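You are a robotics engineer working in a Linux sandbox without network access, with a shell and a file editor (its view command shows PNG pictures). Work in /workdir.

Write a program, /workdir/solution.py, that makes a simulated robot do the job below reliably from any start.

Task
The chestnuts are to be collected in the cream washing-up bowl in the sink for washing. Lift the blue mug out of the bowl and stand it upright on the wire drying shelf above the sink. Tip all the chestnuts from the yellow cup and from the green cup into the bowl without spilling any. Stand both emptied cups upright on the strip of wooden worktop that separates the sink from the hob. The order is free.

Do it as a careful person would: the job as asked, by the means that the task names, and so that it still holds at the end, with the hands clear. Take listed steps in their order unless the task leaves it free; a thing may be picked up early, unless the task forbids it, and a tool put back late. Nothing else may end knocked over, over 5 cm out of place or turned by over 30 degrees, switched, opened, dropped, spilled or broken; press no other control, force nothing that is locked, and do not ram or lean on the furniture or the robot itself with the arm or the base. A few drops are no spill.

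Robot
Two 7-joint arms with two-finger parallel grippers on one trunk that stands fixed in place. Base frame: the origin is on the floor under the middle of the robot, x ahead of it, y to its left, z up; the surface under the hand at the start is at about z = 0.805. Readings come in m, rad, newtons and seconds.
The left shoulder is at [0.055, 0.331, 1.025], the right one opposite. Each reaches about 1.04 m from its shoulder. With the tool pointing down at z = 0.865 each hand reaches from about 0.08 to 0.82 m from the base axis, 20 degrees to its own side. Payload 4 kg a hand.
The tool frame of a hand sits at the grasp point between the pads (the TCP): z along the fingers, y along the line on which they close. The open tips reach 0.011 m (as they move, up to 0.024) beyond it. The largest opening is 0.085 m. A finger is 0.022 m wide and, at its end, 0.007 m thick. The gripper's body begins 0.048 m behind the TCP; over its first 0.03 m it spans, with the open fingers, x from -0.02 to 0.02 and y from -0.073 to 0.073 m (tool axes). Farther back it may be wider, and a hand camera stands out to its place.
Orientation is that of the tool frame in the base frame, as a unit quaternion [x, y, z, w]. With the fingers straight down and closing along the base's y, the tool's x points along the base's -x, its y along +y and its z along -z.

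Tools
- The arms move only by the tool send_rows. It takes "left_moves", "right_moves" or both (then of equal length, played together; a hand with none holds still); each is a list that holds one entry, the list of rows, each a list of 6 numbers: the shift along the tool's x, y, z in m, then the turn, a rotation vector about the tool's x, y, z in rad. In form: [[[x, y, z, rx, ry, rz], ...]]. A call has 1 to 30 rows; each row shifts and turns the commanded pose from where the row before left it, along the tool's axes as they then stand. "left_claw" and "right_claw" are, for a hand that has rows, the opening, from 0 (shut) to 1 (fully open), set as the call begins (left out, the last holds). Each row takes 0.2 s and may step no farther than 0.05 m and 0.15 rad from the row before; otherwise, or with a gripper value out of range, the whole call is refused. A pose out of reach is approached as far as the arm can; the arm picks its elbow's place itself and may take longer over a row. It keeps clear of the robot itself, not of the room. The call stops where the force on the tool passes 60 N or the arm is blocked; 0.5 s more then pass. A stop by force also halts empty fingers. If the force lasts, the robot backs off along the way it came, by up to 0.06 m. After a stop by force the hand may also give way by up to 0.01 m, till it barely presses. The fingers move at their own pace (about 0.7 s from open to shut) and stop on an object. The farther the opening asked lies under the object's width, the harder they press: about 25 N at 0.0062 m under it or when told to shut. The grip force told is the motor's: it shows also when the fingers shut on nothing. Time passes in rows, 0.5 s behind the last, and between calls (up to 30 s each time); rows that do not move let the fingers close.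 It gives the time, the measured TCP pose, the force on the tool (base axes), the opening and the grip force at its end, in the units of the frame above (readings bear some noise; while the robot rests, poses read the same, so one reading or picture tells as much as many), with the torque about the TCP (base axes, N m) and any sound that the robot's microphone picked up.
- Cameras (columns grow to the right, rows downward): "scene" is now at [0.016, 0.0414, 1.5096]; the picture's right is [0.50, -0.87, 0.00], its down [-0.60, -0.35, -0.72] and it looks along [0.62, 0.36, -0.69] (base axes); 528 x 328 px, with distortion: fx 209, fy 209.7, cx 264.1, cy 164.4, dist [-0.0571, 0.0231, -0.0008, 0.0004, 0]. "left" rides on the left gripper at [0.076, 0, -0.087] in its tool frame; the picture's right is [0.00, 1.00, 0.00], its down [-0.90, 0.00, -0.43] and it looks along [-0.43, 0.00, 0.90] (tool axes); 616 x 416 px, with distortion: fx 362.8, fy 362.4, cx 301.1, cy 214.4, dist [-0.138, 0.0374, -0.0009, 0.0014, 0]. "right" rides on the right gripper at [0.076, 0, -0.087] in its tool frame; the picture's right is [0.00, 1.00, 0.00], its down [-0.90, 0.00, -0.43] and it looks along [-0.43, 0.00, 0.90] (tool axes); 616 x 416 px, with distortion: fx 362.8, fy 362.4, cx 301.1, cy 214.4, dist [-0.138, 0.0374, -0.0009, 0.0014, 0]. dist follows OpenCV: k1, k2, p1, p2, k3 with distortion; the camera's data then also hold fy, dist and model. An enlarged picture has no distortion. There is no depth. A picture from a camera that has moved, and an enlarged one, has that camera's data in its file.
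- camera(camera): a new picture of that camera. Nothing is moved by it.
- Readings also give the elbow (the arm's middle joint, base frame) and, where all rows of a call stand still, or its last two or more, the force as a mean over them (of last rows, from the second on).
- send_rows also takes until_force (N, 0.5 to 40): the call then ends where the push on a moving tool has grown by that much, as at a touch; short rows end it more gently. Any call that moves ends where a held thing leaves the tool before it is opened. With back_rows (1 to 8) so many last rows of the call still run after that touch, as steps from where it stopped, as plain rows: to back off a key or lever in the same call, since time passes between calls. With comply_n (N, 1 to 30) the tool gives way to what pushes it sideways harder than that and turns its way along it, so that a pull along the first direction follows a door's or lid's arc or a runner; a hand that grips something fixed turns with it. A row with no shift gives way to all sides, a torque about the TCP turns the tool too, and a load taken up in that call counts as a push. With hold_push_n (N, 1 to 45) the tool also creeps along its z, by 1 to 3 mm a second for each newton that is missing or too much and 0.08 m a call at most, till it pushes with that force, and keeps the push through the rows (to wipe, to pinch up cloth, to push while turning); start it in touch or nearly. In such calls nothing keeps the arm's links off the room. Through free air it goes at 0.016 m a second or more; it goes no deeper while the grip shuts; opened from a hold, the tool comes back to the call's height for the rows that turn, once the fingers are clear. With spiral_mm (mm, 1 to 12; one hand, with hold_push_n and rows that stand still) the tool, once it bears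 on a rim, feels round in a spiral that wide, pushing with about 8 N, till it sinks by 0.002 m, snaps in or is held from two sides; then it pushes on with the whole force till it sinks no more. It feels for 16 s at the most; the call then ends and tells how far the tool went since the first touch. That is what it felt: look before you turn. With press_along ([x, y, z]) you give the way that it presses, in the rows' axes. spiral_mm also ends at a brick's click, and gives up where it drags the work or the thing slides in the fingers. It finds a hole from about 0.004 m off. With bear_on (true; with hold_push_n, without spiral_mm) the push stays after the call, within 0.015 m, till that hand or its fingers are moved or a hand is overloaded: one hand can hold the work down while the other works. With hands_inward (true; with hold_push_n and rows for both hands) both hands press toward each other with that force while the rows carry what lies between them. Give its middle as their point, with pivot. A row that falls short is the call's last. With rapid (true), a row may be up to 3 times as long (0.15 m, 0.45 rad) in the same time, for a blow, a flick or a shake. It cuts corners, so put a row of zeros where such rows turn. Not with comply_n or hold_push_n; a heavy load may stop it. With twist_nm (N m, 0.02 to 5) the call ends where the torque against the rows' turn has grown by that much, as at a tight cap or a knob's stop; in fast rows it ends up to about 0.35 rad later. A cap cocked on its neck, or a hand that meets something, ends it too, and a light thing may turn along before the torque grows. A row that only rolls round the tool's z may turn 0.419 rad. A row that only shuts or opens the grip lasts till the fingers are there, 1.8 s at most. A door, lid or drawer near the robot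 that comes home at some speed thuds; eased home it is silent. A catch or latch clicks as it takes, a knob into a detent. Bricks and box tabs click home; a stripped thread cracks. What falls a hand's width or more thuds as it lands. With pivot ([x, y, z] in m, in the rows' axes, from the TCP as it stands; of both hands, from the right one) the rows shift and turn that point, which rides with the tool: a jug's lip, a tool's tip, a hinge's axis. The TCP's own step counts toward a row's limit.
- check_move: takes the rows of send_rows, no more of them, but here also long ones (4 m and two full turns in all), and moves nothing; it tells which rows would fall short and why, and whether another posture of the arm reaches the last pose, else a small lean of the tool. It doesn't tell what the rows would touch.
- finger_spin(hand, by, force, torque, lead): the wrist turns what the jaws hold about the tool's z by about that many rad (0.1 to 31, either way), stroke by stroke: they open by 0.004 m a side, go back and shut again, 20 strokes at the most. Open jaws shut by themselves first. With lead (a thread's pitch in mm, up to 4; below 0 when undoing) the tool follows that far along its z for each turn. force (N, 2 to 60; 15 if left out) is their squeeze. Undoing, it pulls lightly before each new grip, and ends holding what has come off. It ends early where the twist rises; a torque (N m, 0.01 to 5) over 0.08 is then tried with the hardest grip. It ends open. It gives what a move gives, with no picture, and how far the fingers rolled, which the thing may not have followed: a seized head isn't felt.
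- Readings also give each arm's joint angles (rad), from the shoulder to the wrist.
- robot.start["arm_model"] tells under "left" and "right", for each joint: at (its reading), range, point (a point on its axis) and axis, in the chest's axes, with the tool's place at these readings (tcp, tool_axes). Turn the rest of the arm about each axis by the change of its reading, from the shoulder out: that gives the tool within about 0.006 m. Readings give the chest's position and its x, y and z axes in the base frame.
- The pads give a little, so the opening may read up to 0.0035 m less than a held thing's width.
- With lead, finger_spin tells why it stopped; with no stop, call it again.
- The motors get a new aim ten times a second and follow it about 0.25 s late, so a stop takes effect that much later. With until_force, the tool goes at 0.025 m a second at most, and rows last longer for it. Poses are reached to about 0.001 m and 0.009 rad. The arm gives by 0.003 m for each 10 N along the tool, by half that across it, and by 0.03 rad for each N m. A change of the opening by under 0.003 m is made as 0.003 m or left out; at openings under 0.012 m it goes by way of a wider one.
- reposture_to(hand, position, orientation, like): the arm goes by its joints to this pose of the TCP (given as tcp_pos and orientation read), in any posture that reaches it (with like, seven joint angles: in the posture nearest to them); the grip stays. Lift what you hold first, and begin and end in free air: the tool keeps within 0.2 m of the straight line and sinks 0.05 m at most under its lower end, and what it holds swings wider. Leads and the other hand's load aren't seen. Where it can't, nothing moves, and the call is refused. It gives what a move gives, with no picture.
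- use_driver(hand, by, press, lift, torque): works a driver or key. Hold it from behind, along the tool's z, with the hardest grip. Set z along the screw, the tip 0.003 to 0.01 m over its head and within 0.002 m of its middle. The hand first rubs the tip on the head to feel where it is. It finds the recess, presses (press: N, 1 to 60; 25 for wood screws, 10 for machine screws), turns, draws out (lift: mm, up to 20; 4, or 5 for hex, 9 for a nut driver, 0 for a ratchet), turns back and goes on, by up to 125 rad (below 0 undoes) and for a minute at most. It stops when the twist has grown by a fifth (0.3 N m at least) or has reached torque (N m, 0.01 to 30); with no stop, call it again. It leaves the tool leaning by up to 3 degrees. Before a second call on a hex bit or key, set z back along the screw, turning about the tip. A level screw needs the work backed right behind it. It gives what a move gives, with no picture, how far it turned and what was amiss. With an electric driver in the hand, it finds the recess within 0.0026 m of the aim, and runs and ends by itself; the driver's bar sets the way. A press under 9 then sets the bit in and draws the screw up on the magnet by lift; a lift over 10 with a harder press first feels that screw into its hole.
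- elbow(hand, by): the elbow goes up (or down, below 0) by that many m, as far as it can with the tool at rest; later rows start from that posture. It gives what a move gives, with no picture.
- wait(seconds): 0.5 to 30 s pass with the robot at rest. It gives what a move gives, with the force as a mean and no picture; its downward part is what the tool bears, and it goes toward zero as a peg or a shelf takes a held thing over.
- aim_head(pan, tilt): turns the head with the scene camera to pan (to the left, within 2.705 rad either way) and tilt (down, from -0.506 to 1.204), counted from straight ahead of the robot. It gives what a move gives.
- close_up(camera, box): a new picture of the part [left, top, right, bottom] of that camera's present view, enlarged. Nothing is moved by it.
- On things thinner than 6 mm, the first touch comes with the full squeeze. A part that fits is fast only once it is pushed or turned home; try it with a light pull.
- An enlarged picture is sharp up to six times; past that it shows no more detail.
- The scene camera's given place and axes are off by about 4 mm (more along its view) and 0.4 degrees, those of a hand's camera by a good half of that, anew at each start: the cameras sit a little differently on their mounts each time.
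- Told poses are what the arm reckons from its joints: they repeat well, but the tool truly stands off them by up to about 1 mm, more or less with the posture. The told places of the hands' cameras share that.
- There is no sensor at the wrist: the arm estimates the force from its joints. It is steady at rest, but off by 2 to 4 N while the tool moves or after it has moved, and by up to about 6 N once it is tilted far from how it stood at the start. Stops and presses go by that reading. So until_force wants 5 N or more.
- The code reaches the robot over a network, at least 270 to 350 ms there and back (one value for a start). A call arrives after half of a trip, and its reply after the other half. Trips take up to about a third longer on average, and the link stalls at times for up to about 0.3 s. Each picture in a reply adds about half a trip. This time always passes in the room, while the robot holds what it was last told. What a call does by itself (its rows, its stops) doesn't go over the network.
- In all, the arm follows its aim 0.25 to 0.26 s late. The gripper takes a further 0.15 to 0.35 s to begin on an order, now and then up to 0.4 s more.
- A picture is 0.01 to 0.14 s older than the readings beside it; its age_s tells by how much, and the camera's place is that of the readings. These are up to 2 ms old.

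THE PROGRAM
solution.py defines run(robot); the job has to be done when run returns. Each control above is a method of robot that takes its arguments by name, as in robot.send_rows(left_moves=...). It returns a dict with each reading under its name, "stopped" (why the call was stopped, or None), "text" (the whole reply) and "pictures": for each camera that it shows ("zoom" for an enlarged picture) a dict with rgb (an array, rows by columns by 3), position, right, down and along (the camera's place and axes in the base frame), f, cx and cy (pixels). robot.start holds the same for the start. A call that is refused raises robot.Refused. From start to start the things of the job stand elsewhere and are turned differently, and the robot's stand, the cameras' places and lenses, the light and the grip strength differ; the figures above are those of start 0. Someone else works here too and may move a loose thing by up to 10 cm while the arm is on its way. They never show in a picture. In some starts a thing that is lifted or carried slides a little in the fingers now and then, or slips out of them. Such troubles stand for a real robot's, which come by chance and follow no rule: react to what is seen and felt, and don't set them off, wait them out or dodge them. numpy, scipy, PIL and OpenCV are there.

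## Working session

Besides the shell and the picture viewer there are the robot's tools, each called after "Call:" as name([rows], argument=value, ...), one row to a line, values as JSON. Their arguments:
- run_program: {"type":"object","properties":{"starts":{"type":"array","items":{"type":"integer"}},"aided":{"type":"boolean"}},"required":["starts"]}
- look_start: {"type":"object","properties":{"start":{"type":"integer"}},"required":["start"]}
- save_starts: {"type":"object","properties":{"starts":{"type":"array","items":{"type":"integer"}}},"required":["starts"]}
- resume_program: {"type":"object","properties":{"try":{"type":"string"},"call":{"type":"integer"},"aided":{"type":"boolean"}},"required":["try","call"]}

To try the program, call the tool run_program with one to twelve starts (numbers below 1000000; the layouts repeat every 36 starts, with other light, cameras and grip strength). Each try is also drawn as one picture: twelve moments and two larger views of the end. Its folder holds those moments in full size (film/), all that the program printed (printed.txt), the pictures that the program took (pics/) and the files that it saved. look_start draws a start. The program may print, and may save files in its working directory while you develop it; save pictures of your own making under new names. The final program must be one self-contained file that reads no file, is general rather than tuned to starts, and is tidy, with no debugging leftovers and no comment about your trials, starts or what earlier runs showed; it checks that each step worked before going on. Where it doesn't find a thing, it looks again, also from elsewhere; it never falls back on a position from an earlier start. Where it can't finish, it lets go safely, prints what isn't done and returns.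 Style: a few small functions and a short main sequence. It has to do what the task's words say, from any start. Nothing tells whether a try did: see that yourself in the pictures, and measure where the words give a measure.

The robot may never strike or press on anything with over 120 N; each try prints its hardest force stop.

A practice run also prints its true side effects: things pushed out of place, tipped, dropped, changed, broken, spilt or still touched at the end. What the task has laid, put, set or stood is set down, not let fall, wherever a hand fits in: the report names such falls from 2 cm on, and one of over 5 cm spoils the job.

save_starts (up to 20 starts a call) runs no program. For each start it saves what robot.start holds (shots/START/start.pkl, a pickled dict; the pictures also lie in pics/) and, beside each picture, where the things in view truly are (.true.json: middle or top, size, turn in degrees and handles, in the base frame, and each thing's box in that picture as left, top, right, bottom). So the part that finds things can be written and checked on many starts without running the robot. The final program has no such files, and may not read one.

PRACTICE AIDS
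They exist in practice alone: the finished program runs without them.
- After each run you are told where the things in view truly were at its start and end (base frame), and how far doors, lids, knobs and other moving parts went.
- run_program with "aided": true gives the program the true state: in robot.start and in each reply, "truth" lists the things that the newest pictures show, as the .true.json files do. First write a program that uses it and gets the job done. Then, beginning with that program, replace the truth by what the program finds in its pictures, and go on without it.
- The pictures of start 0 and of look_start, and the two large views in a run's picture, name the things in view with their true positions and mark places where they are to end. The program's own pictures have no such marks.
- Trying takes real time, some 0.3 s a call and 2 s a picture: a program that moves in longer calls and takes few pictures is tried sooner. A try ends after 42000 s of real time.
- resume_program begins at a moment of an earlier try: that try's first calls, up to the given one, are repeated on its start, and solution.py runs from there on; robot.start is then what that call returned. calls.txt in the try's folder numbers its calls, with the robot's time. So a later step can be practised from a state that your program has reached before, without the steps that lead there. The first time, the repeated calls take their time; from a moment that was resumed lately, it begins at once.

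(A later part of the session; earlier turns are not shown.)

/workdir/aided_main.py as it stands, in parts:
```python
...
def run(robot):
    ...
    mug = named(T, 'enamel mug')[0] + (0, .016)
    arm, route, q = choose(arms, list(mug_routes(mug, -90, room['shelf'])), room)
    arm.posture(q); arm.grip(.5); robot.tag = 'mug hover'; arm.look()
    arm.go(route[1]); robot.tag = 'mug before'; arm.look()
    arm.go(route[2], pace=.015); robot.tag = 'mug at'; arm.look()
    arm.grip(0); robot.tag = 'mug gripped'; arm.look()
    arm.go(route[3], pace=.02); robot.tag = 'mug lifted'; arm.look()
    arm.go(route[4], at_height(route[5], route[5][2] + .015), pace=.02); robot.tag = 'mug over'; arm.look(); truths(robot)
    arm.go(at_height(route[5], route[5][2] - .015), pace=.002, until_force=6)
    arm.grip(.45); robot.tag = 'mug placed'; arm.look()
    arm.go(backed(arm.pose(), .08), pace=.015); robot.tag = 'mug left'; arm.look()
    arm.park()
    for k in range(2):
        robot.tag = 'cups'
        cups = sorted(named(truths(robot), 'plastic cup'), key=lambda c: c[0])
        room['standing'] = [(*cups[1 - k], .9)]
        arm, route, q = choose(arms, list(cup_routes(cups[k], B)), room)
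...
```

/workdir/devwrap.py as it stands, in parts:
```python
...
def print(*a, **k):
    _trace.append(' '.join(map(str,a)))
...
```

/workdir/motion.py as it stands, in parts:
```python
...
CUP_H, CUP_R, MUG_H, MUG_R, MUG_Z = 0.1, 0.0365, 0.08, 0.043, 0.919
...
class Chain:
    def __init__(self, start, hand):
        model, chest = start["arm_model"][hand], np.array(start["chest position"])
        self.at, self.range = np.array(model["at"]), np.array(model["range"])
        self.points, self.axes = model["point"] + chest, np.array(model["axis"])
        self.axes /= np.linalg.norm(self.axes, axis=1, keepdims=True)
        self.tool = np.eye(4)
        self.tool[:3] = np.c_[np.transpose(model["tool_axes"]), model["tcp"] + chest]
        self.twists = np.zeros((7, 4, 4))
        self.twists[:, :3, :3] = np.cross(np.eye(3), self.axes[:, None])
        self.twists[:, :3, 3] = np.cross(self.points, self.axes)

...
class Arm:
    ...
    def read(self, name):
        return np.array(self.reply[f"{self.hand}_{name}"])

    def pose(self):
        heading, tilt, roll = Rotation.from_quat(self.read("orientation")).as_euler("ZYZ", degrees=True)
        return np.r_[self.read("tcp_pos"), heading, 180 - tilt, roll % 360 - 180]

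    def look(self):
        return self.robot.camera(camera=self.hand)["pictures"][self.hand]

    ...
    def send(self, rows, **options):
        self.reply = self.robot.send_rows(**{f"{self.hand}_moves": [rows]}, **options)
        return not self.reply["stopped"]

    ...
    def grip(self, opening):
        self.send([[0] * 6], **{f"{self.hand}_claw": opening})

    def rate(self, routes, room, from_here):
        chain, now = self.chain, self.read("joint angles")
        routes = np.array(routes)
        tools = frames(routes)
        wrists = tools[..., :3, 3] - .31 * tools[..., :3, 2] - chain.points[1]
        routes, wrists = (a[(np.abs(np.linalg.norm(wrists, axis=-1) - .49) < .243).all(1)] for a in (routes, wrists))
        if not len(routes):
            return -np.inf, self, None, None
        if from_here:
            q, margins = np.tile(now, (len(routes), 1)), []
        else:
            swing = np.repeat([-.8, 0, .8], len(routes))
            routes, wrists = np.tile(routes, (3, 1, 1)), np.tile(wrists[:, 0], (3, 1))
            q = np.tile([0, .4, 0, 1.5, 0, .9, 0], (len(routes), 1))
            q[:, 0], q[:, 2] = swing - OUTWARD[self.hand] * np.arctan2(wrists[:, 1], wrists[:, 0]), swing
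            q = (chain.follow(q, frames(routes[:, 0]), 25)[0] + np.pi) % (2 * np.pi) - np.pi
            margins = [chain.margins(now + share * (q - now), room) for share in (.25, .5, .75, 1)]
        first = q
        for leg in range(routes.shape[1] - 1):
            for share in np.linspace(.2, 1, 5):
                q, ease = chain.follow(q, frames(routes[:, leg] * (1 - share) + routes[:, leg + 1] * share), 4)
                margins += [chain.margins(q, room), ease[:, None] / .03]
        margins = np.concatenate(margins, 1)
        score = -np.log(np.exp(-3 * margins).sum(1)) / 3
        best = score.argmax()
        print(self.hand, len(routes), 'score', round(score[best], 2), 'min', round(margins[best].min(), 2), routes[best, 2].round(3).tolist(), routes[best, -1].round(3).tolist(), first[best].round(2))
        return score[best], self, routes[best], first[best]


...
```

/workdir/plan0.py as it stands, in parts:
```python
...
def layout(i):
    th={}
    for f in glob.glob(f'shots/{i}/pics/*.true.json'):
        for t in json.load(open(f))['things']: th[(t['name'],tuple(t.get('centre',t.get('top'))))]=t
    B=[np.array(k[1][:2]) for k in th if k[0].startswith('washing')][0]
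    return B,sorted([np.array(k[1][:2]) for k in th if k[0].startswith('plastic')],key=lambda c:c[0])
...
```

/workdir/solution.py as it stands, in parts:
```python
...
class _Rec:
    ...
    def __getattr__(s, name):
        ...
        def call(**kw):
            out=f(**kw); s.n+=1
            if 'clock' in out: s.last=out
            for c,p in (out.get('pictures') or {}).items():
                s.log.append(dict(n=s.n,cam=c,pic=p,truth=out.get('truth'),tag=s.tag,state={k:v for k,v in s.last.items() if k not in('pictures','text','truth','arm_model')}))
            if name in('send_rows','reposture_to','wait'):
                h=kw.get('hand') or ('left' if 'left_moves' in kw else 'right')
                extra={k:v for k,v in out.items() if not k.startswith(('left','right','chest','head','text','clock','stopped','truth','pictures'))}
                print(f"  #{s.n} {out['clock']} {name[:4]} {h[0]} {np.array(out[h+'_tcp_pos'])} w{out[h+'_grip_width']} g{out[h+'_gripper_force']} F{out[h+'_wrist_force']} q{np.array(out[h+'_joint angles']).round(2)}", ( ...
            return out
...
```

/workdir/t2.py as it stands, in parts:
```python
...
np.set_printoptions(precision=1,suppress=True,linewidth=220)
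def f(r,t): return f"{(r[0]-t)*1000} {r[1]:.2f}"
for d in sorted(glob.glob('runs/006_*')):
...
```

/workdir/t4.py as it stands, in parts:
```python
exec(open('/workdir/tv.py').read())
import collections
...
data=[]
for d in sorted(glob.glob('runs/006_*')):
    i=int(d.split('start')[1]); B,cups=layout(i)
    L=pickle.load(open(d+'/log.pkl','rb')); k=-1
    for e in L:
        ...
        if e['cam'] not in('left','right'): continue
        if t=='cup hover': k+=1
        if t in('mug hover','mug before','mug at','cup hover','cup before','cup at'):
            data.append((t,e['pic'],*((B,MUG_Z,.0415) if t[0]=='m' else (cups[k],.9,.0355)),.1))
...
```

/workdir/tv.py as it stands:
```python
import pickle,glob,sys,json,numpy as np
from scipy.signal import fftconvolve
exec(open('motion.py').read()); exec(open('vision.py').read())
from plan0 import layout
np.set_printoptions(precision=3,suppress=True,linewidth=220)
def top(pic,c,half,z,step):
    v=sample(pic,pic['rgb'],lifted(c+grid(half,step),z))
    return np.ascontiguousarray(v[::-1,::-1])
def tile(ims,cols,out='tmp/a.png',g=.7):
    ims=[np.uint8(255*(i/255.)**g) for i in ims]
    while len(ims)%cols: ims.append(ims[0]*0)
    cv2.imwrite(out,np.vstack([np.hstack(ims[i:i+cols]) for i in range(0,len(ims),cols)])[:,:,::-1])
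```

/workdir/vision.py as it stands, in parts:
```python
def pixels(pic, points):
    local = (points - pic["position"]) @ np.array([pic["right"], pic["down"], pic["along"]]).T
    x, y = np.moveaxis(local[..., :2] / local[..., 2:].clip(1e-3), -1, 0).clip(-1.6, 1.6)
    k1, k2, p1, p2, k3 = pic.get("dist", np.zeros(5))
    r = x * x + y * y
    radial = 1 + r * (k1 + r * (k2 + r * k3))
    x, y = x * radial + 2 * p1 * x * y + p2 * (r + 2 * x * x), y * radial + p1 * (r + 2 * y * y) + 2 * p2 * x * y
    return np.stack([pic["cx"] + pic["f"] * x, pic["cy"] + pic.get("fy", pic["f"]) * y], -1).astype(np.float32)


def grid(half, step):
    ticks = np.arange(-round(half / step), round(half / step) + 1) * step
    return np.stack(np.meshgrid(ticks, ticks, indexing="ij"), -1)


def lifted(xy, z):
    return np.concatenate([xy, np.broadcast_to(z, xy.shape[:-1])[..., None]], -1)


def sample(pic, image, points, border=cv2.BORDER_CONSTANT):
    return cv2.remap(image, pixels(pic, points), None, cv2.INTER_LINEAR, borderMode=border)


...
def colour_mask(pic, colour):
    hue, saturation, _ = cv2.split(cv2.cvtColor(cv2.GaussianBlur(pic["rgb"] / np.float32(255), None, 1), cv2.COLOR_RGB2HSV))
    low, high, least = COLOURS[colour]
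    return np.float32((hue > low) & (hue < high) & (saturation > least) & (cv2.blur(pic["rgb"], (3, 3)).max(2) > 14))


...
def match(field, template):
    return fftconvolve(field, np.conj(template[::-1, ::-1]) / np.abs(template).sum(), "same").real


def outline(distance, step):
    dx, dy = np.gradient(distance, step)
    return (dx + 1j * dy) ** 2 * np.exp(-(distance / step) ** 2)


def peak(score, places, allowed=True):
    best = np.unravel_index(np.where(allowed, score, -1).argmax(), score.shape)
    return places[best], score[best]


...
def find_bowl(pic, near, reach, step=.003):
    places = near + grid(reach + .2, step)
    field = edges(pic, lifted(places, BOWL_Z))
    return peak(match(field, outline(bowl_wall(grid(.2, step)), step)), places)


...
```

```bash
cd /workdir && cat > t5.py <<'E'
exec(open('/workdir/tv.py').read())
import collections,time
np.set_printoptions(precision=0,suppress=True,linewidth=220)
def edges(pic, points):
    view = cv2.GaussianBlur(np.sqrt(sample(pic, np.float32(pic["rgb"]), points, cv2.BORDER_REPLICATE) + 8), None, 1)
    dx, dy = np.gradient(view, axis=(0, 1))
    seen = sample(pic, np.ones(pic["rgb"].shape[:2], np.float32), points)
    return ((dx + 1j * dy) ** 2).sum(2) * seen / ((dx * dx + dy * dy).sum(2) + FL)
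def find_rim(pic, colour, near, reach, z, radius, step=.001):
    places = near + grid(reach + radius, step); points=lifted(places,z)
    distance = np.linalg.norm(grid(radius + 3 * step, step), axis=-1) - radius
    score = match(edges(pic, points), outline(distance, step))
    tint = match(sample(pic, colour_mask(pic, colour), points), 1.*(distance < 0)) if colour else np.ones_like(score)
    p,s=peak(score, places, (tint>.2)&(np.linalg.norm(places - near, axis=-1) < reach))
    return p,s,tint[(places==p).all(-1)][0]
def f(r,t): return f"{(r[0]-t)*1000} {r[1]:.2f}"+(f" t{r[2]:.2f}" if len(r)>2 else '')
FL=.1
for d in sorted(glob.glob('runs/006_*')):
    i=int(d.split('start')[1]); B,cups=layout(i)
    L=pickle.load(open(d+'/log.pkl','rb')); T=B+(-.02,-.31); t0=time.time()
    for p in (L[0]['pic'],L[2]['pic']):
        print(i,'bowl',f(find_bowl(p,B+.05,.3),B),'mug',f(find_rim(p,None,B,.12,MUG_Z,.0415,.0015),B),*[f(find_rim(p,col,T,.28,.9,.0355,.0015),c) for col,c in zip(['yellow','green'],cups)],sep=' | ')
    k=-1;msg='    '
    for e in L:
        t=e['tag']
        if e['cam'] not in('left','right'): continue
        if t=='cup hover': k+=1
        if t in('cup hover','cup before','cup at'): msg+=' '+f(find_rim(e['pic'],['yellow','green'][k],cups[k],.12,.9,.0355),cups[k])
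    print(msg,round(time.time()-t0,1))
E
python3 t5.py
```

```text
0 | bowl | [8. 8.] 0.73 | mug | [6. 6.] 0.58 t1.00 | [10.  4.] 0.81 t0.43 | [8. 6.] 0.88 t0.64
0 | bowl | [8. 5.] 0.78 | mug | [5. 5.] 0.75 t1.00 | [10.  4.] 0.60 t0.50 | [8. 5.] 0.92 t0.61
     [2. 3.] 0.88 t0.21 [3. 3.] 0.92 t0.29 [3. 3.] 0.77 t0.31 [-1.  2.] 0.94 t0.34 [0. 3.] 0.89 t0.46 [1. 3.] 0.78 t0.45 0.9
13 | bowl | [ 2. -1.] 0.72 | mug | [-1. -2.] 0.62 t1.00 | [2. 1.] 0.80 t0.46 | [-1.  0.] 0.77 t0.78
13 | bowl | [-1. -1.] 0.69 | mug | [-3. -3.] 0.78 t1.00 | [ 2. -1.] 0.88 t0.53 | [-1. -2.] 0.84 t0.72
     [ 2. -1.] 0.85 t0.28 [ 1. -2.] 0.90 t0.38 [ 1. -1.] 0.63 t0.37 [2. 0.] 0.89 t0.33 [ 0. -2.] 0.79 t0.50 [1. 0.] 0.57 t0.40 0.7
20 | bowl | [5. 5.] 0.73 | mug | [1. 3.] 0.60 t1.00 | [3. 2.] 0.75 t0.38 | [4. 3.] 0.72 t0.86
20 | bowl | [5. 2.] 0.74 | mug | [0. 1.] 0.83 t1.00 | [3. 2.] 0.82 t0.48 | [4. 1.] 0.88 t0.73
     [-1.  1.] 0.82 t0.48 [-1.  2.] 0.89 t0.61 [-1.  1.] 0.71 t0.54 [-1.  1.] 0.87 t0.24 [-2.  1.] 0.87 t0.37 [-2.  0.] 0.69 t0.31 0.8
26 | bowl | [8. 5.] 0.71 | mug | [3. 5.] 0.63 t1.00 | [5. 5.] 0.84 t0.76 | [5. 0.] 0.56 t0.67
26 | bowl | [5. 5.] 0.70 | mug | [1. 3.] 0.80 t1.00 | [5. 4.] 0.61 t0.68 | [5. 3.] 0.77 t0.65
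     [ 2. -1.] 0.88 t0.23 [ 1. -1.] 0.88 t0.37 [ 0. -2.] 0.70 t0.33 [ 0. -2.] 0.90 t0.35 [ 0. -2.] 0.90 t0.48 [-1. -2.] 0.68 t0.38 0.7
3 | bowl | [ 2. -4.] 0.80 | mug | [ 0. -3.] 0.60 t1.00 | [ 3. -1.] 0.84 t0.50 | [ 3. -0.] 0.77 t0.62
3 | bowl | [ 2. -7.] 0.80 | mug | [-3. -5.] 0.79 t1.00 | [ 3. -1.] 0.88 t0.53 | [ 3. -2.] 0.88 t0.63
     [1. 0.] 0.87 t0.21 [1. 0.] 0.89 t0.26 [1. 0.] 0.73 t0.29 [1. 0.] 0.87 t0.31 [ 1. -1.] 0.88 t0.43 [ 0. -1.] 0.68 t0.39 0.8
32 | bowl | [11. -7.] 0.74 | mug | [ 6. -6.] 0.56 t1.00 | [ 7. -5.] 0.80 t0.32 | [ 6. -5.] 0.81 t0.60
32 | bowl | [ 8. -7.] 0.77 | mug | [ 4. -6.] 0.77 t1.00 | [ 6. -5.] 0.91 t0.46 | [ 7. -5.] 0.90 t0.56
     [-156. -156.] -0.00 t-0.00 [-156. -156.] 0.00 t0.00 [-156. -156.] -0.00 t0.00 [-2.  3.] 0.85 t0.32 [-3.  3.] 0.90 t0.28 [-2.  2.] 0.65 t0.23 0.9
4 | bowl | [-4. -4.] 0.76 | mug | [-8. -3.] 0.64 t1.00 | [-2. -4.] 0.86 t0.46 | [-5. -3.] 0.86 t0.64
4 | bowl | [-7. -4.] 0.74 | mug | [-9. -5.] 0.79 t1.00 | [-146. -264.] 0.00 t-0.00 | [-5. -3.] 0.90 t0.62
     [-156. -156.] 0.04 t-0.00 [-156. -156.] -0.00 t-0.00 [-156. -156.] 0.00 t-0.00 [0. 0.] 0.91 t0.44 [1. 0.] 0.91 t0.58 [1. 0.] 0.74 t0.49 1.0
6 | bowl | [14. -1.] 0.71 | mug | [4. 2.] 0.43 t1.00 | [16. -5.] 0.74 t0.92 | [14. -8.] 0.64 t0.90
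6 | bowl | [14. -1.] 0.71 | mug | [ 7. -5.] 0.70 t1.00 | [13. -6.] 0.89 t0.84 | [13. -5.] 0.81 t0.83
     [-2. -1.] 0.91 t0.38 [-2. -1.] 0.88 t0.52 [-2. -1.] 0.66 t0.44 [-2. -1.] 0.88 t0.22 [-2. -2.] 0.87 t0.34 [-2. -2.] 0.68 t0.36 0.9
```

```bash
cd /workdir && mkdir -p old && cp motion.py vision.py aided_main.py old/ && cat > prog.py <<'E'
"""Stands the mug on the drying shelf, tips both cups into the bowl and stands the cups between sink and hob.

A pose is [x, y, z, heading, tilt, roll] in metres and degrees: the fingers point along the heading, tilted up
from straight down, and at roll 0 the hand camera is on top. The room holds the middles of the bowl, the shelf
and the strip of worktop, as seen, and the rims of the vessels that stand about.
"""
import itertools
from collections import namedtuple

import cv2
import numpy as np
from scipy.signal import fftconvolve
from scipy.spatial.transform import Rotation

Vessel = namedtuple("Vessel", "name lining radius height floor depth opening widths")
MUG = Vessel("blue mug", None, .0415, .08, .839, .018, .5, (.003, .03))
CUPS = [Vessel(f"{colour} cup", colour, .0355, .1, .8, .028, 1, (.055, .079)) for colour in ("yellow", "green")]
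TOP_Z, SINK_Z, BOWL_Z, SHELF_Z = .8, .93, .971, 1.038
COLOURS = {"chestnut": (-40, 22, .15), "wood": (5, 36, .4), "yellow": (36, 75, .4), "green": (85, 165, .3), "blue": (212, 255, .45)}
OUTWARD = {"left": 1, "right": -1}
PARKED = [-1, -.2, 0, 1.5, 0, .9, 0]
# The hand as balls: x, y, z in the tool's frame, and radius.
HAND = np.array([(0, .047, .008, .011), (0, -.047, .008, .011), (0, .05, -.015, .014), (0, -.05, -.015, .014),
                 (0, .055, -.045, .02), (0, -.055, -.045, .02), (0, .05, -.075, .022), (0, -.05, -.075, .022),
                 (0, 0, -.075, .025), (0, 0, -.13, .045), (-.036, 0, -.1, .028), (.08, 0, -.098, .025),
                 (.06, .028, -.15, .025), (.06, -.028, -.15, .025), (0, 0, -.19, .04), (0, 0, -.25, .04)])


class Trouble(Exception):
    """A step did not go as it should."""


# Geometry

def length(vectors):
    return np.linalg.norm(vectors, axis=-1)


def unit(degrees):
    return np.stack([np.cos(np.radians(degrees)), np.sin(np.radians(degrees))], -1)


def frames(poses):
    """The tool's 4 x 4 frames at these poses."""
    poses = np.asarray(poses, float)
    flat = poses.reshape(-1, 6)
    out = np.tile(np.eye(4), (len(flat), 1, 1))
    out[:, :3, :3] = Rotation.from_euler("ZYZ", flat[:, 3:] * [1, -1, 1] + [0, 180, 180], degrees=True).as_matrix()
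    out[:, :3, 3] = flat[:, :3]
    return out.reshape(*poses.shape[:-1], 4, 4)


def backed(pose):
    """The pose a finger's length back along the tool."""
    return np.r_[pose[:3] - .09 * frames(pose)[:3, 2], pose[3:]]


def at_height(pose, z):
    return np.r_[pose[:2], z, pose[3:]]


def bowl_wall(offsets):
    """How far points, counted from the bowl's middle, lie outside its rim."""
    corner = np.abs(offsets) - (.07, .09)
    return length(corner.clip(0)) + corner.max(-1).clip(None, 0) - .078


def clearance(points, room):
    """How far points are from worktop, sink, shelf, wall, utensils, trunk, bowl and standing vessels."""
    (sx, sy), (tx, ty) = room["shelf"], room["strip"]
    boxes = [((tx - .24, -9, 0), (9, 9, TOP_Z + .005)),
             ((tx - .25, ty + .09, 0), (9, ty + .14, SINK_Z)), ((tx - .25, ty + .09, 0), (tx - .19, 9, SINK_Z)),
             ((sx - .112, sy - .177, SHELF_Z - .023), (9, sy + .177, SHELF_Z)), ((sx + .11, -9, 0), (9, 9, 9)),
             ((sx + .05, -9, .95), (9, sy - .165, 1.35)), ((sx + .02, sy + .2, .95), (9, 9, 1.35)),
             ((-.3, -.1, 0), (.07, .1, 1.6))]
    gaps = [length(np.maximum(np.subtract(low, points), points - high).clip(0)) for low, high in boxes]
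    xy, z = points[..., :2], points[..., 2]
    wall = bowl_wall(xy - room["bowl"]) + .006 + .2 * (BOWL_Z - z).clip(0)
    gaps.append(np.hypot((np.abs(wall) - .008).clip(0), (z - BOWL_Z - .004).clip(0)))
    for x, y, top in room["rims"].values():
        gaps.append(np.hypot((length(xy - (x, y)) - .04).clip(0), (z - top).clip(0)))
    return np.min(gaps, 0)


# Seeing: a picture is laid onto a level plane, where things have their true shape and size.

def pixels(pic, points):
    local = (points - pic["position"]) @ np.array([pic["right"], pic["down"], pic["along"]]).T
    x, y = np.moveaxis(local[..., :2] / local[..., 2:].clip(1e-3), -1, 0).clip(-1.6, 1.6)
    k1, k2, p1, p2, k3 = pic.get("dist", np.zeros(5))
    r = x * x + y * y
    radial = 1 + r * (k1 + r * (k2 + r * k3))
    x, y = x * radial + 2 * p1 * x * y + p2 * (r + 2 * x * x), y * radial + p1 * (r + 2 * y * y) + 2 * p2 * x * y
    return np.stack([pic["cx"] + pic["f"] * x, pic["cy"] + pic.get("fy", pic["f"]) * y], -1).astype(np.float32)


def grid(half, step):
    ticks = np.arange(-round(half / step), round(half / step) + 1) * step
    return np.stack(np.meshgrid(ticks, ticks, indexing="ij"), -1)


def sample(pic, image, places, z, border=cv2.BORDER_CONSTANT):
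    """The values of an image at places of the plane at height z."""
    return cv2.remap(np.float32(image), pixels(pic, np.insert(places, 2, z, -1)), None, cv2.INTER_LINEAR, borderMode=border)


def coloured(pic, colour, blur=1):
    hue, saturation, _ = cv2.split(cv2.cvtColor(cv2.GaussianBlur(pic["rgb"] / np.float32(255), None, blur), cv2.COLOR_RGB2HSV))
    low, high, least = COLOURS[colour]
    return ((hue - low) % 360 < high - low) & (saturation > least)


def edges(pic, places, z):
    """Edges as complex numbers of twice their normal's angle: +1 for an edge along y, -1 for one along x."""
    view = cv2.GaussianBlur(np.sqrt(sample(pic, pic["rgb"], places, z, cv2.BORDER_REPLICATE) + 8), None, 1)
    dx, dy = np.gradient(view, axis=(0, 1))
    seen = sample(pic, np.ones(pic["rgb"].shape[:2]), places, z)
    return ((dx + 1j * dy) ** 2).sum(2) * seen / ((dx * dx + dy * dy).sum(2) + .1)


def outline(distance, step):
    """The edges of a shape that is given by the distance from its border."""
    dx, dy = np.gradient(distance, step)
    return (dx + 1j * dy) ** 2 * np.exp(-(distance / step) ** 2)


def match(field, template):
    return fftconvolve(field, np.conj(template[::-1, ::-1]) / np.abs(template).sum(), "same").real


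def peak(score, places, least):
    """The place with the best score, or None if that is too poor."""
    debug("peak", places.reshape(-1, 2)[score.argmax()], round(score.max(), 2), least)
    return places.reshape(-1, 2)[score.argmax()] if score.max() > least else None


def find_bowl(pic, near, step=.003):
    places = near + grid(.6, step)
    return peak(match(edges(pic, places, BOWL_Z), outline(bowl_wall(grid(.2, step)), step)), places, .5)


def find_shelf(pic, near, step=.002):
    """A field of wires that run towards the wall, with cross bars before and behind it."""
    places = near + grid(.42, step)
    x, y = np.moveaxis(grid(.22, step), -1, 0)
    wires = (np.abs(x - .005) < .1) * np.where(np.abs(y) < .172, 1, -1) * (np.abs(y) < .21)
    bars = ((np.abs(x + .115) < .02) | (np.abs(x - .13) < .025)) * (np.abs(y) < .172)
    return peak(match(edges(pic, places, SHELF_Z), 2. * bars - wires), places, .16)


def find_strip(pic, near, step=.004):
    """The wood beside the front left corner of the black hob."""
    places = near + grid(.8, step)
    x, y = np.moveaxis(grid(.32, step), -1, 0)
    hob = (x > -.18) & (x < .2) & (y < -.087)
    wood = (x > -.22) & (x < .2) & (y < -.045) & ~hob
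    dark = cv2.blur(pic["rgb"], (3, 3)).max(2) < .35 * np.percentile(pic["rgb"].max(2), 80)
    brown = coloured(pic, "wood") & ~dark
    return peak(match(sample(pic, dark, places, TOP_Z), 1. * hob) * match(sample(pic, brown, places, TOP_Z), 1. * wood), places, .55)


def find_rim(pic, near, vessel, z, reach, least=.55):
    """The middle of an upright vessel whose rim is at height z."""
    step = .001 if length(pic["position"] - np.r_[near, z]) < .45 else .0015
    places = near + grid(reach + vessel.radius, step)
    distance = length(grid(vessel.radius + 3 * step, step)) - vessel.radius
    score = match(edges(pic, places, z), outline(distance, step)) * (length(places - near) < reach)
    if vessel.lining:
        score *= match(sample(pic, coloured(pic, vessel.lining), places, z), 1. * (distance < 0)) > .15
    return peak(score, places, least)


def find_handle(pic, mug):
    """The heading in which the most blue stands out from the mug."""
    headings = np.arange(0, 360, 5)
    places = mug + np.linspace(.055, .07, 6)[:, None, None] * unit(headings)
    return headings[sample(pic, coloured(pic, "blue"), places, MUG.floor + .06).sum(0).argmax()]


def holds_chestnuts(pic, rim):
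    """Whether anything brown lies on the floor of the upright cup with this rim."""
    offsets = grid(.022, .001)
    brown = sample(pic, coloured(pic, "chestnut", 3), rim[:2] + offsets, rim[2] - .085)
    debug("brown", round(brown[length(offsets) < .022].mean(), 2))
    return brown[length(offsets) < .022].mean() > .08


# Moving

class Chain:
    """An arm's kinematics, for many postures at once."""

    def __init__(self, start, hand):
        model, chest = start["arm_model"][hand], np.array(start["chest position"])
        self.at, self.range = np.array(model["at"]), np.array(model["range"])
        self.points, self.axes = model["point"] + chest, model["axis"] / length(model["axis"])[:, None]
        self.tool = np.eye(4)
        self.tool[:3] = np.c_[np.transpose(model["tool_axes"]), model["tcp"] + chest]
        self.twists = np.zeros((7, 4, 4))
        self.twists[:, :3, :3] = np.cross(np.eye(3), self.axes[:, None])
        self.twists[:, :3, 3] = np.cross(self.points, self.axes)

    def forward(self, q):
        """The tool's frames and the joints' points and axes."""
        link, points, axes = np.tile(np.eye(4), (len(q), 1, 1)), [], []
        for angle, point, axis, twist in zip((q - self.at).T[..., None, None], self.points, self.axes, self.twists):
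            points.append(link[:, :3, :3] @ point + link[:, :3, 3])
            axes.append(link[:, :3, :3] @ axis)
            link = link @ (np.eye(4) + np.sin(angle) * twist + (1 - np.cos(angle)) * (twist @ twist))
        return link @ self.tool, np.stack(points, 1), np.stack(axes, 1)

    def follow(self, q, poses, rounds):
        """The nearest postures at these poses, and how far each is from a singular one (-1 if out of reach)."""
        goal = frames(poses)
        for _ in range(rounds):
            tool, points, axes = self.forward(q)
            miss = np.c_[goal[:, :3, 3] - tool[:, :3, 3], .15 * np.cross(tool[:, :3, :3], goal[:, :3, :3], axis=1).sum(2)]
            jacobian = np.concatenate([np.cross(axes, tool[:, None, :3, 3] - points), .3 * axes], 2)
            square = jacobian.transpose(0, 2, 1) @ jacobian
            step = (jacobian @ np.linalg.solve(square + 1e-4 * np.eye(6), miss[..., None]))[..., 0]
            q = q + step / np.maximum(1, np.abs(step).max(1, keepdims=True) / .4)
        return q, np.where(length(miss) < .001, np.sqrt(np.linalg.eigvalsh(square)[:, 0].clip(0)), -1)

    def margins(self, q, room):
        """The leeway of the hand, of the arm and of the joints; 1 is ample."""
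        tool, points, _ = self.forward(q)
        hand = HAND[:, :3] @ tool[:, :3, :3].transpose(0, 2, 1) + tool[:, None, :3, 3]
        return np.c_[(clearance(hand, room) - HAND[:, 3]).min(1) / .015,
                     (clearance(points[:, 2:6], room).min(1) - .05) / .04,
                     np.minimum(q - self.range[:, 0], self.range[:, 1] - q).min(1) / .15]


class Arm:
    """An arm that keeps its last readings, the vessel it works on and the trail along which it has carried it."""

    def __init__(self, robot, hand):
        self.robot, self.hand, self.chain, self.reply = robot, hand, Chain(robot.start, hand), robot.start
        self.vessel, self.trail = None, []

    def read(self, name):
        return np.array(self.reply[f"{self.hand}_{name}"])

    def pose(self):
        heading, tilt, roll = Rotation.from_quat(self.read("orientation")).as_euler("ZYZ", degrees=True)
        return np.r_[self.read("tcp_pos"), heading, 180 - tilt, roll % 360 - 180]

    def look(self):
        return self.robot.camera(camera=self.hand)["pictures"][self.hand]

    def holds(self):
        return self.read("gripper_force") > 5 and self.vessel.widths[0] < self.read("grip_width") < self.vessel.widths[1]

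    def posture(self, q):
        tool = self.chain.forward(np.array([q]))[0][0]
        self.reply = self.robot.reposture_to(hand=self.hand, position=tool[:3, 3].tolist(), like=list(map(float, q)),
                                             orientation=Rotation.from_matrix(tool[:3, :3]).as_quat().tolist())
        if self.reply["stopped"]:
            raise Trouble(self.reply["stopped"])

    def send(self, rows, **options):
        self.reply = self.robot.send_rows(**{f"{self.hand}_moves": [rows]}, **options)
        return not self.reply["stopped"]

    def grip(self, opening):
        self.send([[0] * 6], **{f"{self.hand}_claw": opening})

    def move(self, pose, pace=.02, **options):
        """Heads straight for a pose, by pace metres a row, and tells whether nothing stopped it."""
        start = self.pose()
        change = pose - start
        change[3] = (change[3] + 180) % 360 - 180
        count = int(max(length(change[:3]), np.abs(change[3:]).sum() / 180) / pace) + 1
        tools = frames(np.linspace(start, start + change, count + 1))
        steps = np.linalg.inv(tools[:-1]) @ tools[1:]
        rows = np.c_[steps[:, :3, 3], Rotation.from_matrix(steps[:, :3, :3]).as_rotvec()].tolist()
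        return all(self.send(rows[i:i + 30], **options) for i in range(0, count, 30))

    def go(self, *poses, **options):
        """Goes through poses that have to be reached."""
        for pose in poses:
            self.trail.append(self.pose())
            if not self.move(pose, **options) or length(self.read("tcp_pos") - pose[:3]) > .015:
                raise Trouble(self.reply["stopped"] or "the arm fell short")

    def rate(self, routes, room, from_here):
        """The route with the most leeway: its score, this arm, the route and the posture in which to begin it."""
        chain, now, tools = self.chain, self.read("joint angles"), frames(routes)
        wrists = tools[..., :3, 3] - .31 * tools[..., :3, 2] - chain.points[1]
        in_reach = (np.abs(length(wrists) - .49) < .243).all(1)
        routes, wrists = routes[in_reach], wrists[in_reach, 0]
        if not len(routes):
            return -np.inf, self, None, None
        if from_here:
            q, margins = np.tile(now, (len(routes), 1)), []
        else:
            swing = np.repeat([-.8, 0, .8], len(routes))
            routes, wrists = np.tile(routes, (3, 1, 1)), np.tile(wrists, (3, 1))
            q = np.tile([0, .4, 0, 1.5, 0, .9, 0], (len(routes), 1))
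            q[:, 0], q[:, 2] = swing - OUTWARD[self.hand] * np.arctan2(wrists[:, 1], wrists[:, 0]), swing
            q = (chain.follow(q, routes[:, 0], 25)[0] + np.pi) % (2 * np.pi) - np.pi
            margins = [chain.margins(now + share * (q - now), room) for share in (.25, .5, .75, 1)]
        first = q
        for leg, share in itertools.product(range(routes.shape[1] - 1), np.linspace(.2, 1, 5)):
            q, ease = chain.follow(q, routes[:, leg] * (1 - share) + routes[:, leg + 1] * share, 4)
            margins += [chain.margins(q, room), ease[:, None] / .03]
        score = -np.log(np.exp(-3 * np.concatenate(margins, 1)).sum(1)) / 3
        best = score.argmax()
        debug(self.hand, len(routes), 'score', round(score[best], 2), 'min', round(np.concatenate(margins, 1)[best].min(), 2), routes[best, min(2, routes.shape[1] - 1)].round(3).tolist(), routes[best, -1].round(3).tolist())
        return score[best], self, routes[best], first[best]


def choose(arms, routes, room, from_here=False):
    """The arm and the route with the most leeway, with the arm brought to where that route begins."""
    routes = np.array(list(routes))
    score, arm, route, q = max((arm.rate(routes, room, from_here) for arm in arms), key=lambda plan: plan[0])
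    if score < -1:
        raise Trouble("there is no clear way")
    if not from_here:
        arm.posture(q)
    return arm, route


# Routes

def approach(grasp):
    return [at_height(backed(grasp), 1.13), backed(grasp), grasp]


def mug_routes(mug, handle, room):
    """Ways to pinch the mug's wall away from its handle and to carry it onto the shelf."""
    rise = MUG.height - MUG.depth
    for heading, tilt, side, there, shift in itertools.product(range(-90, 91, 15), (25, 33, 41), (-90, 90), range(-60, 61, 30), (-.06, 0, .06)):
        if unit(heading + side) @ unit(handle) < .4:
            grasp = np.r_[mug + .037 * unit(heading + side), MUG.floor + rise, heading, tilt, 0]
            place = np.r_[room["shelf"] + (-.03, shift) + .037 * unit(there + side), SHELF_Z + rise, there, tilt, 0]
            clear = np.r_[grasp[:2] + room["bowl"] - mug, 1.15, grasp[3:]]
            yield approach(grasp) + [at_height(grasp, grasp[2] + .03), clear, at_height(place, 1.15), place]


def way_out(grasp, room):
    """From the strip up beside the shelf, and along the strip until the way to the bowl is open."""
    raised = np.r_[grasp[0], grasp[1] + np.clip(room["strip"][1] - grasp[1], -.01, .01), .975, grasp[3:]]
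    return [raised, np.r_[min(grasp[0], room["shelf"][0] - .245), room["strip"][1], 1.08, grasp[3:]]]


def pour_routes(start, room):
    """Ways to roll a held cup over above the bowl, clear of the shelf."""
    for heading, roll, short in itertools.product(range(-90, 111, 20), (-155, 155), (-.02, .03)):
        if abs(heading - start[3]) <= 100:
            x, y = room["bowl"] - (.015, 0) - short * unit(heading)
            over = np.r_[min(x, room["shelf"][0] - .23), y, 1.08, heading, start[4], 0]
            yield [start, over, np.r_[over[:2], 1.06, heading, 135 - start[4], roll]]


def cup_routes(place, cup, room):
    """Ways to grip a cup across its top, to carry it to the bowl and to pour."""
    for heading, tilt in itertools.product(range(-120, 151, 15), (45, 57)):
        grasp = np.r_[place, cup.floor + cup.height - cup.depth, heading, tilt, 0]
        raised, gate = way_out(grasp, room)
        for pour in pour_routes(gate, room):
            yield approach(grasp) + [raised] + pour


def return_routes(start, cup, room):
    """Ways from above the bowl to free spots on the strip, and away from there."""
    spots = room["strip"] + np.linspace((-.135, 0), (.135, 0), 10)
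    gaps = np.min([np.full(len(spots), .15)] + [length(spots - rim[:2]) for rim in room["rims"].values()], 0)
    for spot, heading in itertools.product(spots[gaps == gaps.max()], range(-120, 151, 15)):
        place = np.r_[spot, cup.floor + cup.height - cup.depth, heading, start[4], 0]
        yield [start] + way_out(place, room)[::-1] + approach(place)[::-1]


# Looking about

def from_head(robot, point, half=None):
    """A picture by the head aimed at a point; with half, enlarged to that many metres on either side of it."""
    x, y, z = point - robot.start["pictures"]["scene"]["position"]
    robot.aim_head(pan=float(np.arctan2(y, x)), tilt=float(min(np.arctan2(-z, np.hypot(x, y)), 1.2)))
    pic = robot.camera(camera="scene")["pictures"]["scene"]
    if half is None:
        return pic
    middle, size = pixels(pic, point), pic["f"] * half / length([x, y, z]) * np.array([1.3, .8])
    box = np.clip([middle - size, middle + size], 0, pic["rgb"].shape[1::-1])
    return robot.close_up(camera="scene", box=box.astype(int).ravel().tolist())["pictures"]["zoom"]


def from_above(arms, room, point):
    """A picture by a hand's camera from above a point."""
    poses = [np.r_[point[:2] - .07 * unit(heading), max(1.16, point[2] + .12), heading, 25, 0] for heading in range(-90, 91, 30)]
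    arm, _ = choose(arms, zip(poses, poses), room)
    arm.grip(1)
    pic = arm.look()
    arm.posture(PARKED)
    return pic


def first_sight(name, pictures, find):
    """What find makes of the first picture that shows the thing, and that picture."""
    for pic in pictures:
        place = find(pic)
        if place is not None:
            return place, pic
    raise Trouble(f"the {name} is not to be seen")


def find_furniture(robot, name, find, near, z, half=None):
    shifts = (0, 0), (0, .25), (0, -.25), (.2, 0)
    pictures = (from_head(robot, np.r_[near + shift, z], half) for shift in shifts)
    return first_sight(name, pictures, lambda pic: find(pic, near))[0]


def find_vessel(arms, room, vessel, near, z, reach, head_first=True):
    """Finds a rim with the head or from above, and enters it in the room."""
    def pictures():
        point = np.r_[near, z]
        if head_first:
            yield from_head(arms[0].robot, point, reach + .1)
        for shift in 0, -.1, .1:
            yield from_above(arms, room, point + (shift, 0, 0))
        yield from_head(arms[0].robot, point)

    place, pic = first_sight(vessel.name, pictures(), lambda pic: find_rim(pic, near, vessel, z, reach))
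    room["rims"][vessel] = np.r_[place, z]
    return place, pic


def survey(robot, arms):
    for arm in arms:
        arm.posture(PARKED)
    bowl = find_furniture(robot, "bowl", find_bowl, np.array([.55, .25]), BOWL_Z)
    shelf = find_furniture(robot, "shelf", find_shelf, bowl + (.2, 0), SHELF_Z, .3)
    strip = find_furniture(robot, "strip of worktop", find_strip, bowl - (0, .25), TOP_Z)
    return {"bowl": bowl, "shelf": shelf, "strip": strip, "rims": {}}


# Handling

def pick_up(arms, room, vessel, routes):
    """Closes in on a vessel, looking again at each stage, and grips it. Gives the arm and the rest of its route."""
    rim = room["rims"].pop(vessel)
    arm, route = choose(arms, routes, room)
    arm.vessel = vessel
    arm.grip(vessel.opening)
    for stage, slack, least, options in (0, .03, .55, {}), (1, .02, .55, {}), (2, .008, .4, {"pace": .005, "until_force": 15}):
        arm.go(route[stage], **options)
        seen = find_rim(arm.look(), rim[:2], vessel, rim[2], .12, least)
        if seen is None or length(seen - rim[:2]) > slack:
            raise Trouble("it is no longer where it was")
        route[1:4, :2] += seen - rim[:2]
        rim[:2] = seen
    arm.grip(0)
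    arm.trail = []
    if not arm.holds():
        raise Trouble("the fingers did not get hold of it")
    return arm, route[3:]


def carry(arm, *poses):
    for pose in poses:
        arm.go(pose)
        arm.look()
        if not arm.holds():
            raise Trouble("it slipped out of the fingers")


def set_down(arm, pose):
    """Lowers the held vessel until it will sink no further, lets go and backs away."""
    arm.go(at_height(pose, pose[2] + .035))
    before = np.inf
    while before - arm.pose()[2] > .005:
        before = arm.pose()[2]
        if arm.move(at_height(pose, pose[2] - .03), pace=.0022, until_force=6):
            raise Trouble("nothing bears it")
    if arm.pose()[2] > pose[2] + .025:
        raise Trouble("something is in the way under it")
    arm.grip(arm.vessel.opening)
    arm.go(backed(arm.pose()), pace=.015)


def withdraw(arm):
    """Takes back whatever the hand still holds, lets go and parks the arm."""
    if arm.holds():
        grasp, *trail = arm.trail or [arm.pose()]
        for pose in trail[::-1]:
            arm.move(pose)
        set_down(arm, grasp)
    elif arm.read("gripper_force") > 5 or arm.pose()[2] < .92:
        arm.grip(arm.vessel.opening)
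        arm.move(backed(arm.pose()))
    arm.move(at_height(arm.pose(), max(arm.pose()[2], 1.13)))
    arm.posture(PARKED)
    arm.vessel = None


def pour(arm, room):
    """Tips the held cup over the bowl until its floor is bare."""
    for _ in range(3):
        bowl = find_bowl(from_head(arm.robot, np.r_[room["bowl"], BOWL_Z]), room["bowl"])
        room["bowl"] = room["bowl"] if bowl is None else bowl
        _, (_, over, tipped) = choose([arm], pour_routes(arm.pose(), room), room, from_here=True)
        carry(arm, over, tipped)
        arm.robot.wait(seconds=1)
        carry(arm, over)
        if not holds_chestnuts(arm.look(), arm.pose()[:3] + (0, 0, arm.vessel.depth)):
            return
    raise Trouble("chestnuts are left in it")


def shelve_mug(arms, room):
    mug, pic = find_vessel(arms, room, MUG, room["bowl"], MUG.floor + MUG.height, .13, head_first=False)
    arm, route = pick_up(arms, room, MUG, mug_routes(mug, find_handle(pic, mug), room))
    carry(arm, *route[:-1])
    set_down(arm, route[-1])
    withdraw(arm)
    find_vessel(arms, room, MUG, room["shelf"], SHELF_Z + MUG.height, .12)


def empty_cup(arms, room, cup):
    for other in CUPS:
        find_vessel(arms, room, other, room["strip"], other.floor + other.height, .32)
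    arm, route = pick_up(arms, room, cup, cup_routes(room["rims"][cup][:2], cup, room))
    carry(arm, *route[:2])
    pour(arm, room)
    _, route = choose([arm], return_routes(arm.pose(), cup, room), room, from_here=True)
    carry(arm, *route[1:3])
    set_down(arm, route[3])
    withdraw(arm)
    place, _ = find_vessel(arms, room, cup, room["strip"], cup.floor + cup.height, .32)
    if (np.abs(place - room["strip"]) > (.175, .05)).any():
        raise Trouble("it does not stand on the strip")


def persist(name, step, arms, *arguments):
    """Tries a step afresh until it works, and tells whether it did."""
    for _ in range(5):
        try:
            step(arms, *arguments)
            return True
        except (Trouble, arms[0].robot.Refused) as trouble:
            print(f"{name}: {trouble}")
            for arm in arms:
                if arm.vessel:
                    withdraw(arm)
    print(f"Not done: {name}")
    return False


def run(robot):
    arms = [Arm(robot, hand) for hand in OUTWARD]
    room = survey(robot, arms)
    persist(MUG.name, shelve_mug, arms, room)
    for cup in CUPS:
        persist(cup.name, empty_cup, arms, room, cup)
E
cat > devwrap.py <<'E'


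# ---- development recorder
import pickle as _pickle, sys as _sys
np.set_printoptions(precision=3, suppress=True, linewidth=220)
_trace=[]
_print=print
def debug(*a):
    _trace.append('      '+_sys._getframe(2).f_code.co_name+' '+' '.join(map(str,a)))
def print(*a, **k):
    _trace.append('!! '+' '.join(map(str,a))); _print(*[str(x)[:150] for x in a])
def _where():
    f=_sys._getframe(2); names=[]
    while f and f.f_code.co_name!='run':
        if f.f_code.co_name not in('look','send','move','go','<genexpr>','first_sight','pictures','persist','<lambda>'): names.append(f.f_code.co_name)
        f=f.f_back
    return '/'.join(names[::-1])
class _Rec:
    def __init__(s, r): s._r=r; s.start=r.start; s.Refused=r.Refused; s.log=[]; s.n=0; s.last=r.start
    def __getattr__(s, name):
        f=getattr(s._r,name)
        def call(**kw):
            out=f(**kw); s.n+=1; tag=_where()
            if 'clock' in out: s.last=out
            for c,p in (out.get('pictures') or {}).items():
                s.log.append(dict(n=s.n,cam=c,pic=p,truth=out.get('truth'),tag=tag,state={k:v for k,v in s.last.items() if k not in('pictures','text','truth','arm_model')}))
                _trace.append(f"  #{s.n} pic {c} {tag}")
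            if name in('send_rows','reposture_to'):
                h=kw.get('hand') or ('left' if 'left_moves' in kw else 'right')
                extra={k:v for k,v in out.items() if not k.startswith(('left','right','chest','head','text','clock','stopped','truth','pictures'))}
                _trace.append(f"  #{s.n} {out['clock']} {tag.split('/')[-1]} {h[0]} {np.array(out[h+'_tcp_pos'])} w{out[h+'_grip_width']} g{out[h+'_gripper_force']} F{out[h+'_wrist_force']} q{np.array(out[h+'_joint angles']).round(2)} {(out['stopped'] or '')[:200]} {extra or ''}")
            return out
        return call
_run=run
def run(robot):
    r=_Rec(robot)
    try: _run(r)
    finally:
        _pickle.dump(r.log,open('log.pkl','wb')); open('trace.txt','w').write('\n'.join(_trace)+'\n')
E
cat prog.py devwrap.py > solution.py; python3 -c "import solution"; df -h /workdir | tail -1; du -sh runs
```

```text
/dev/vda        252G  2.0G   80G   3% /
458M	runs
```

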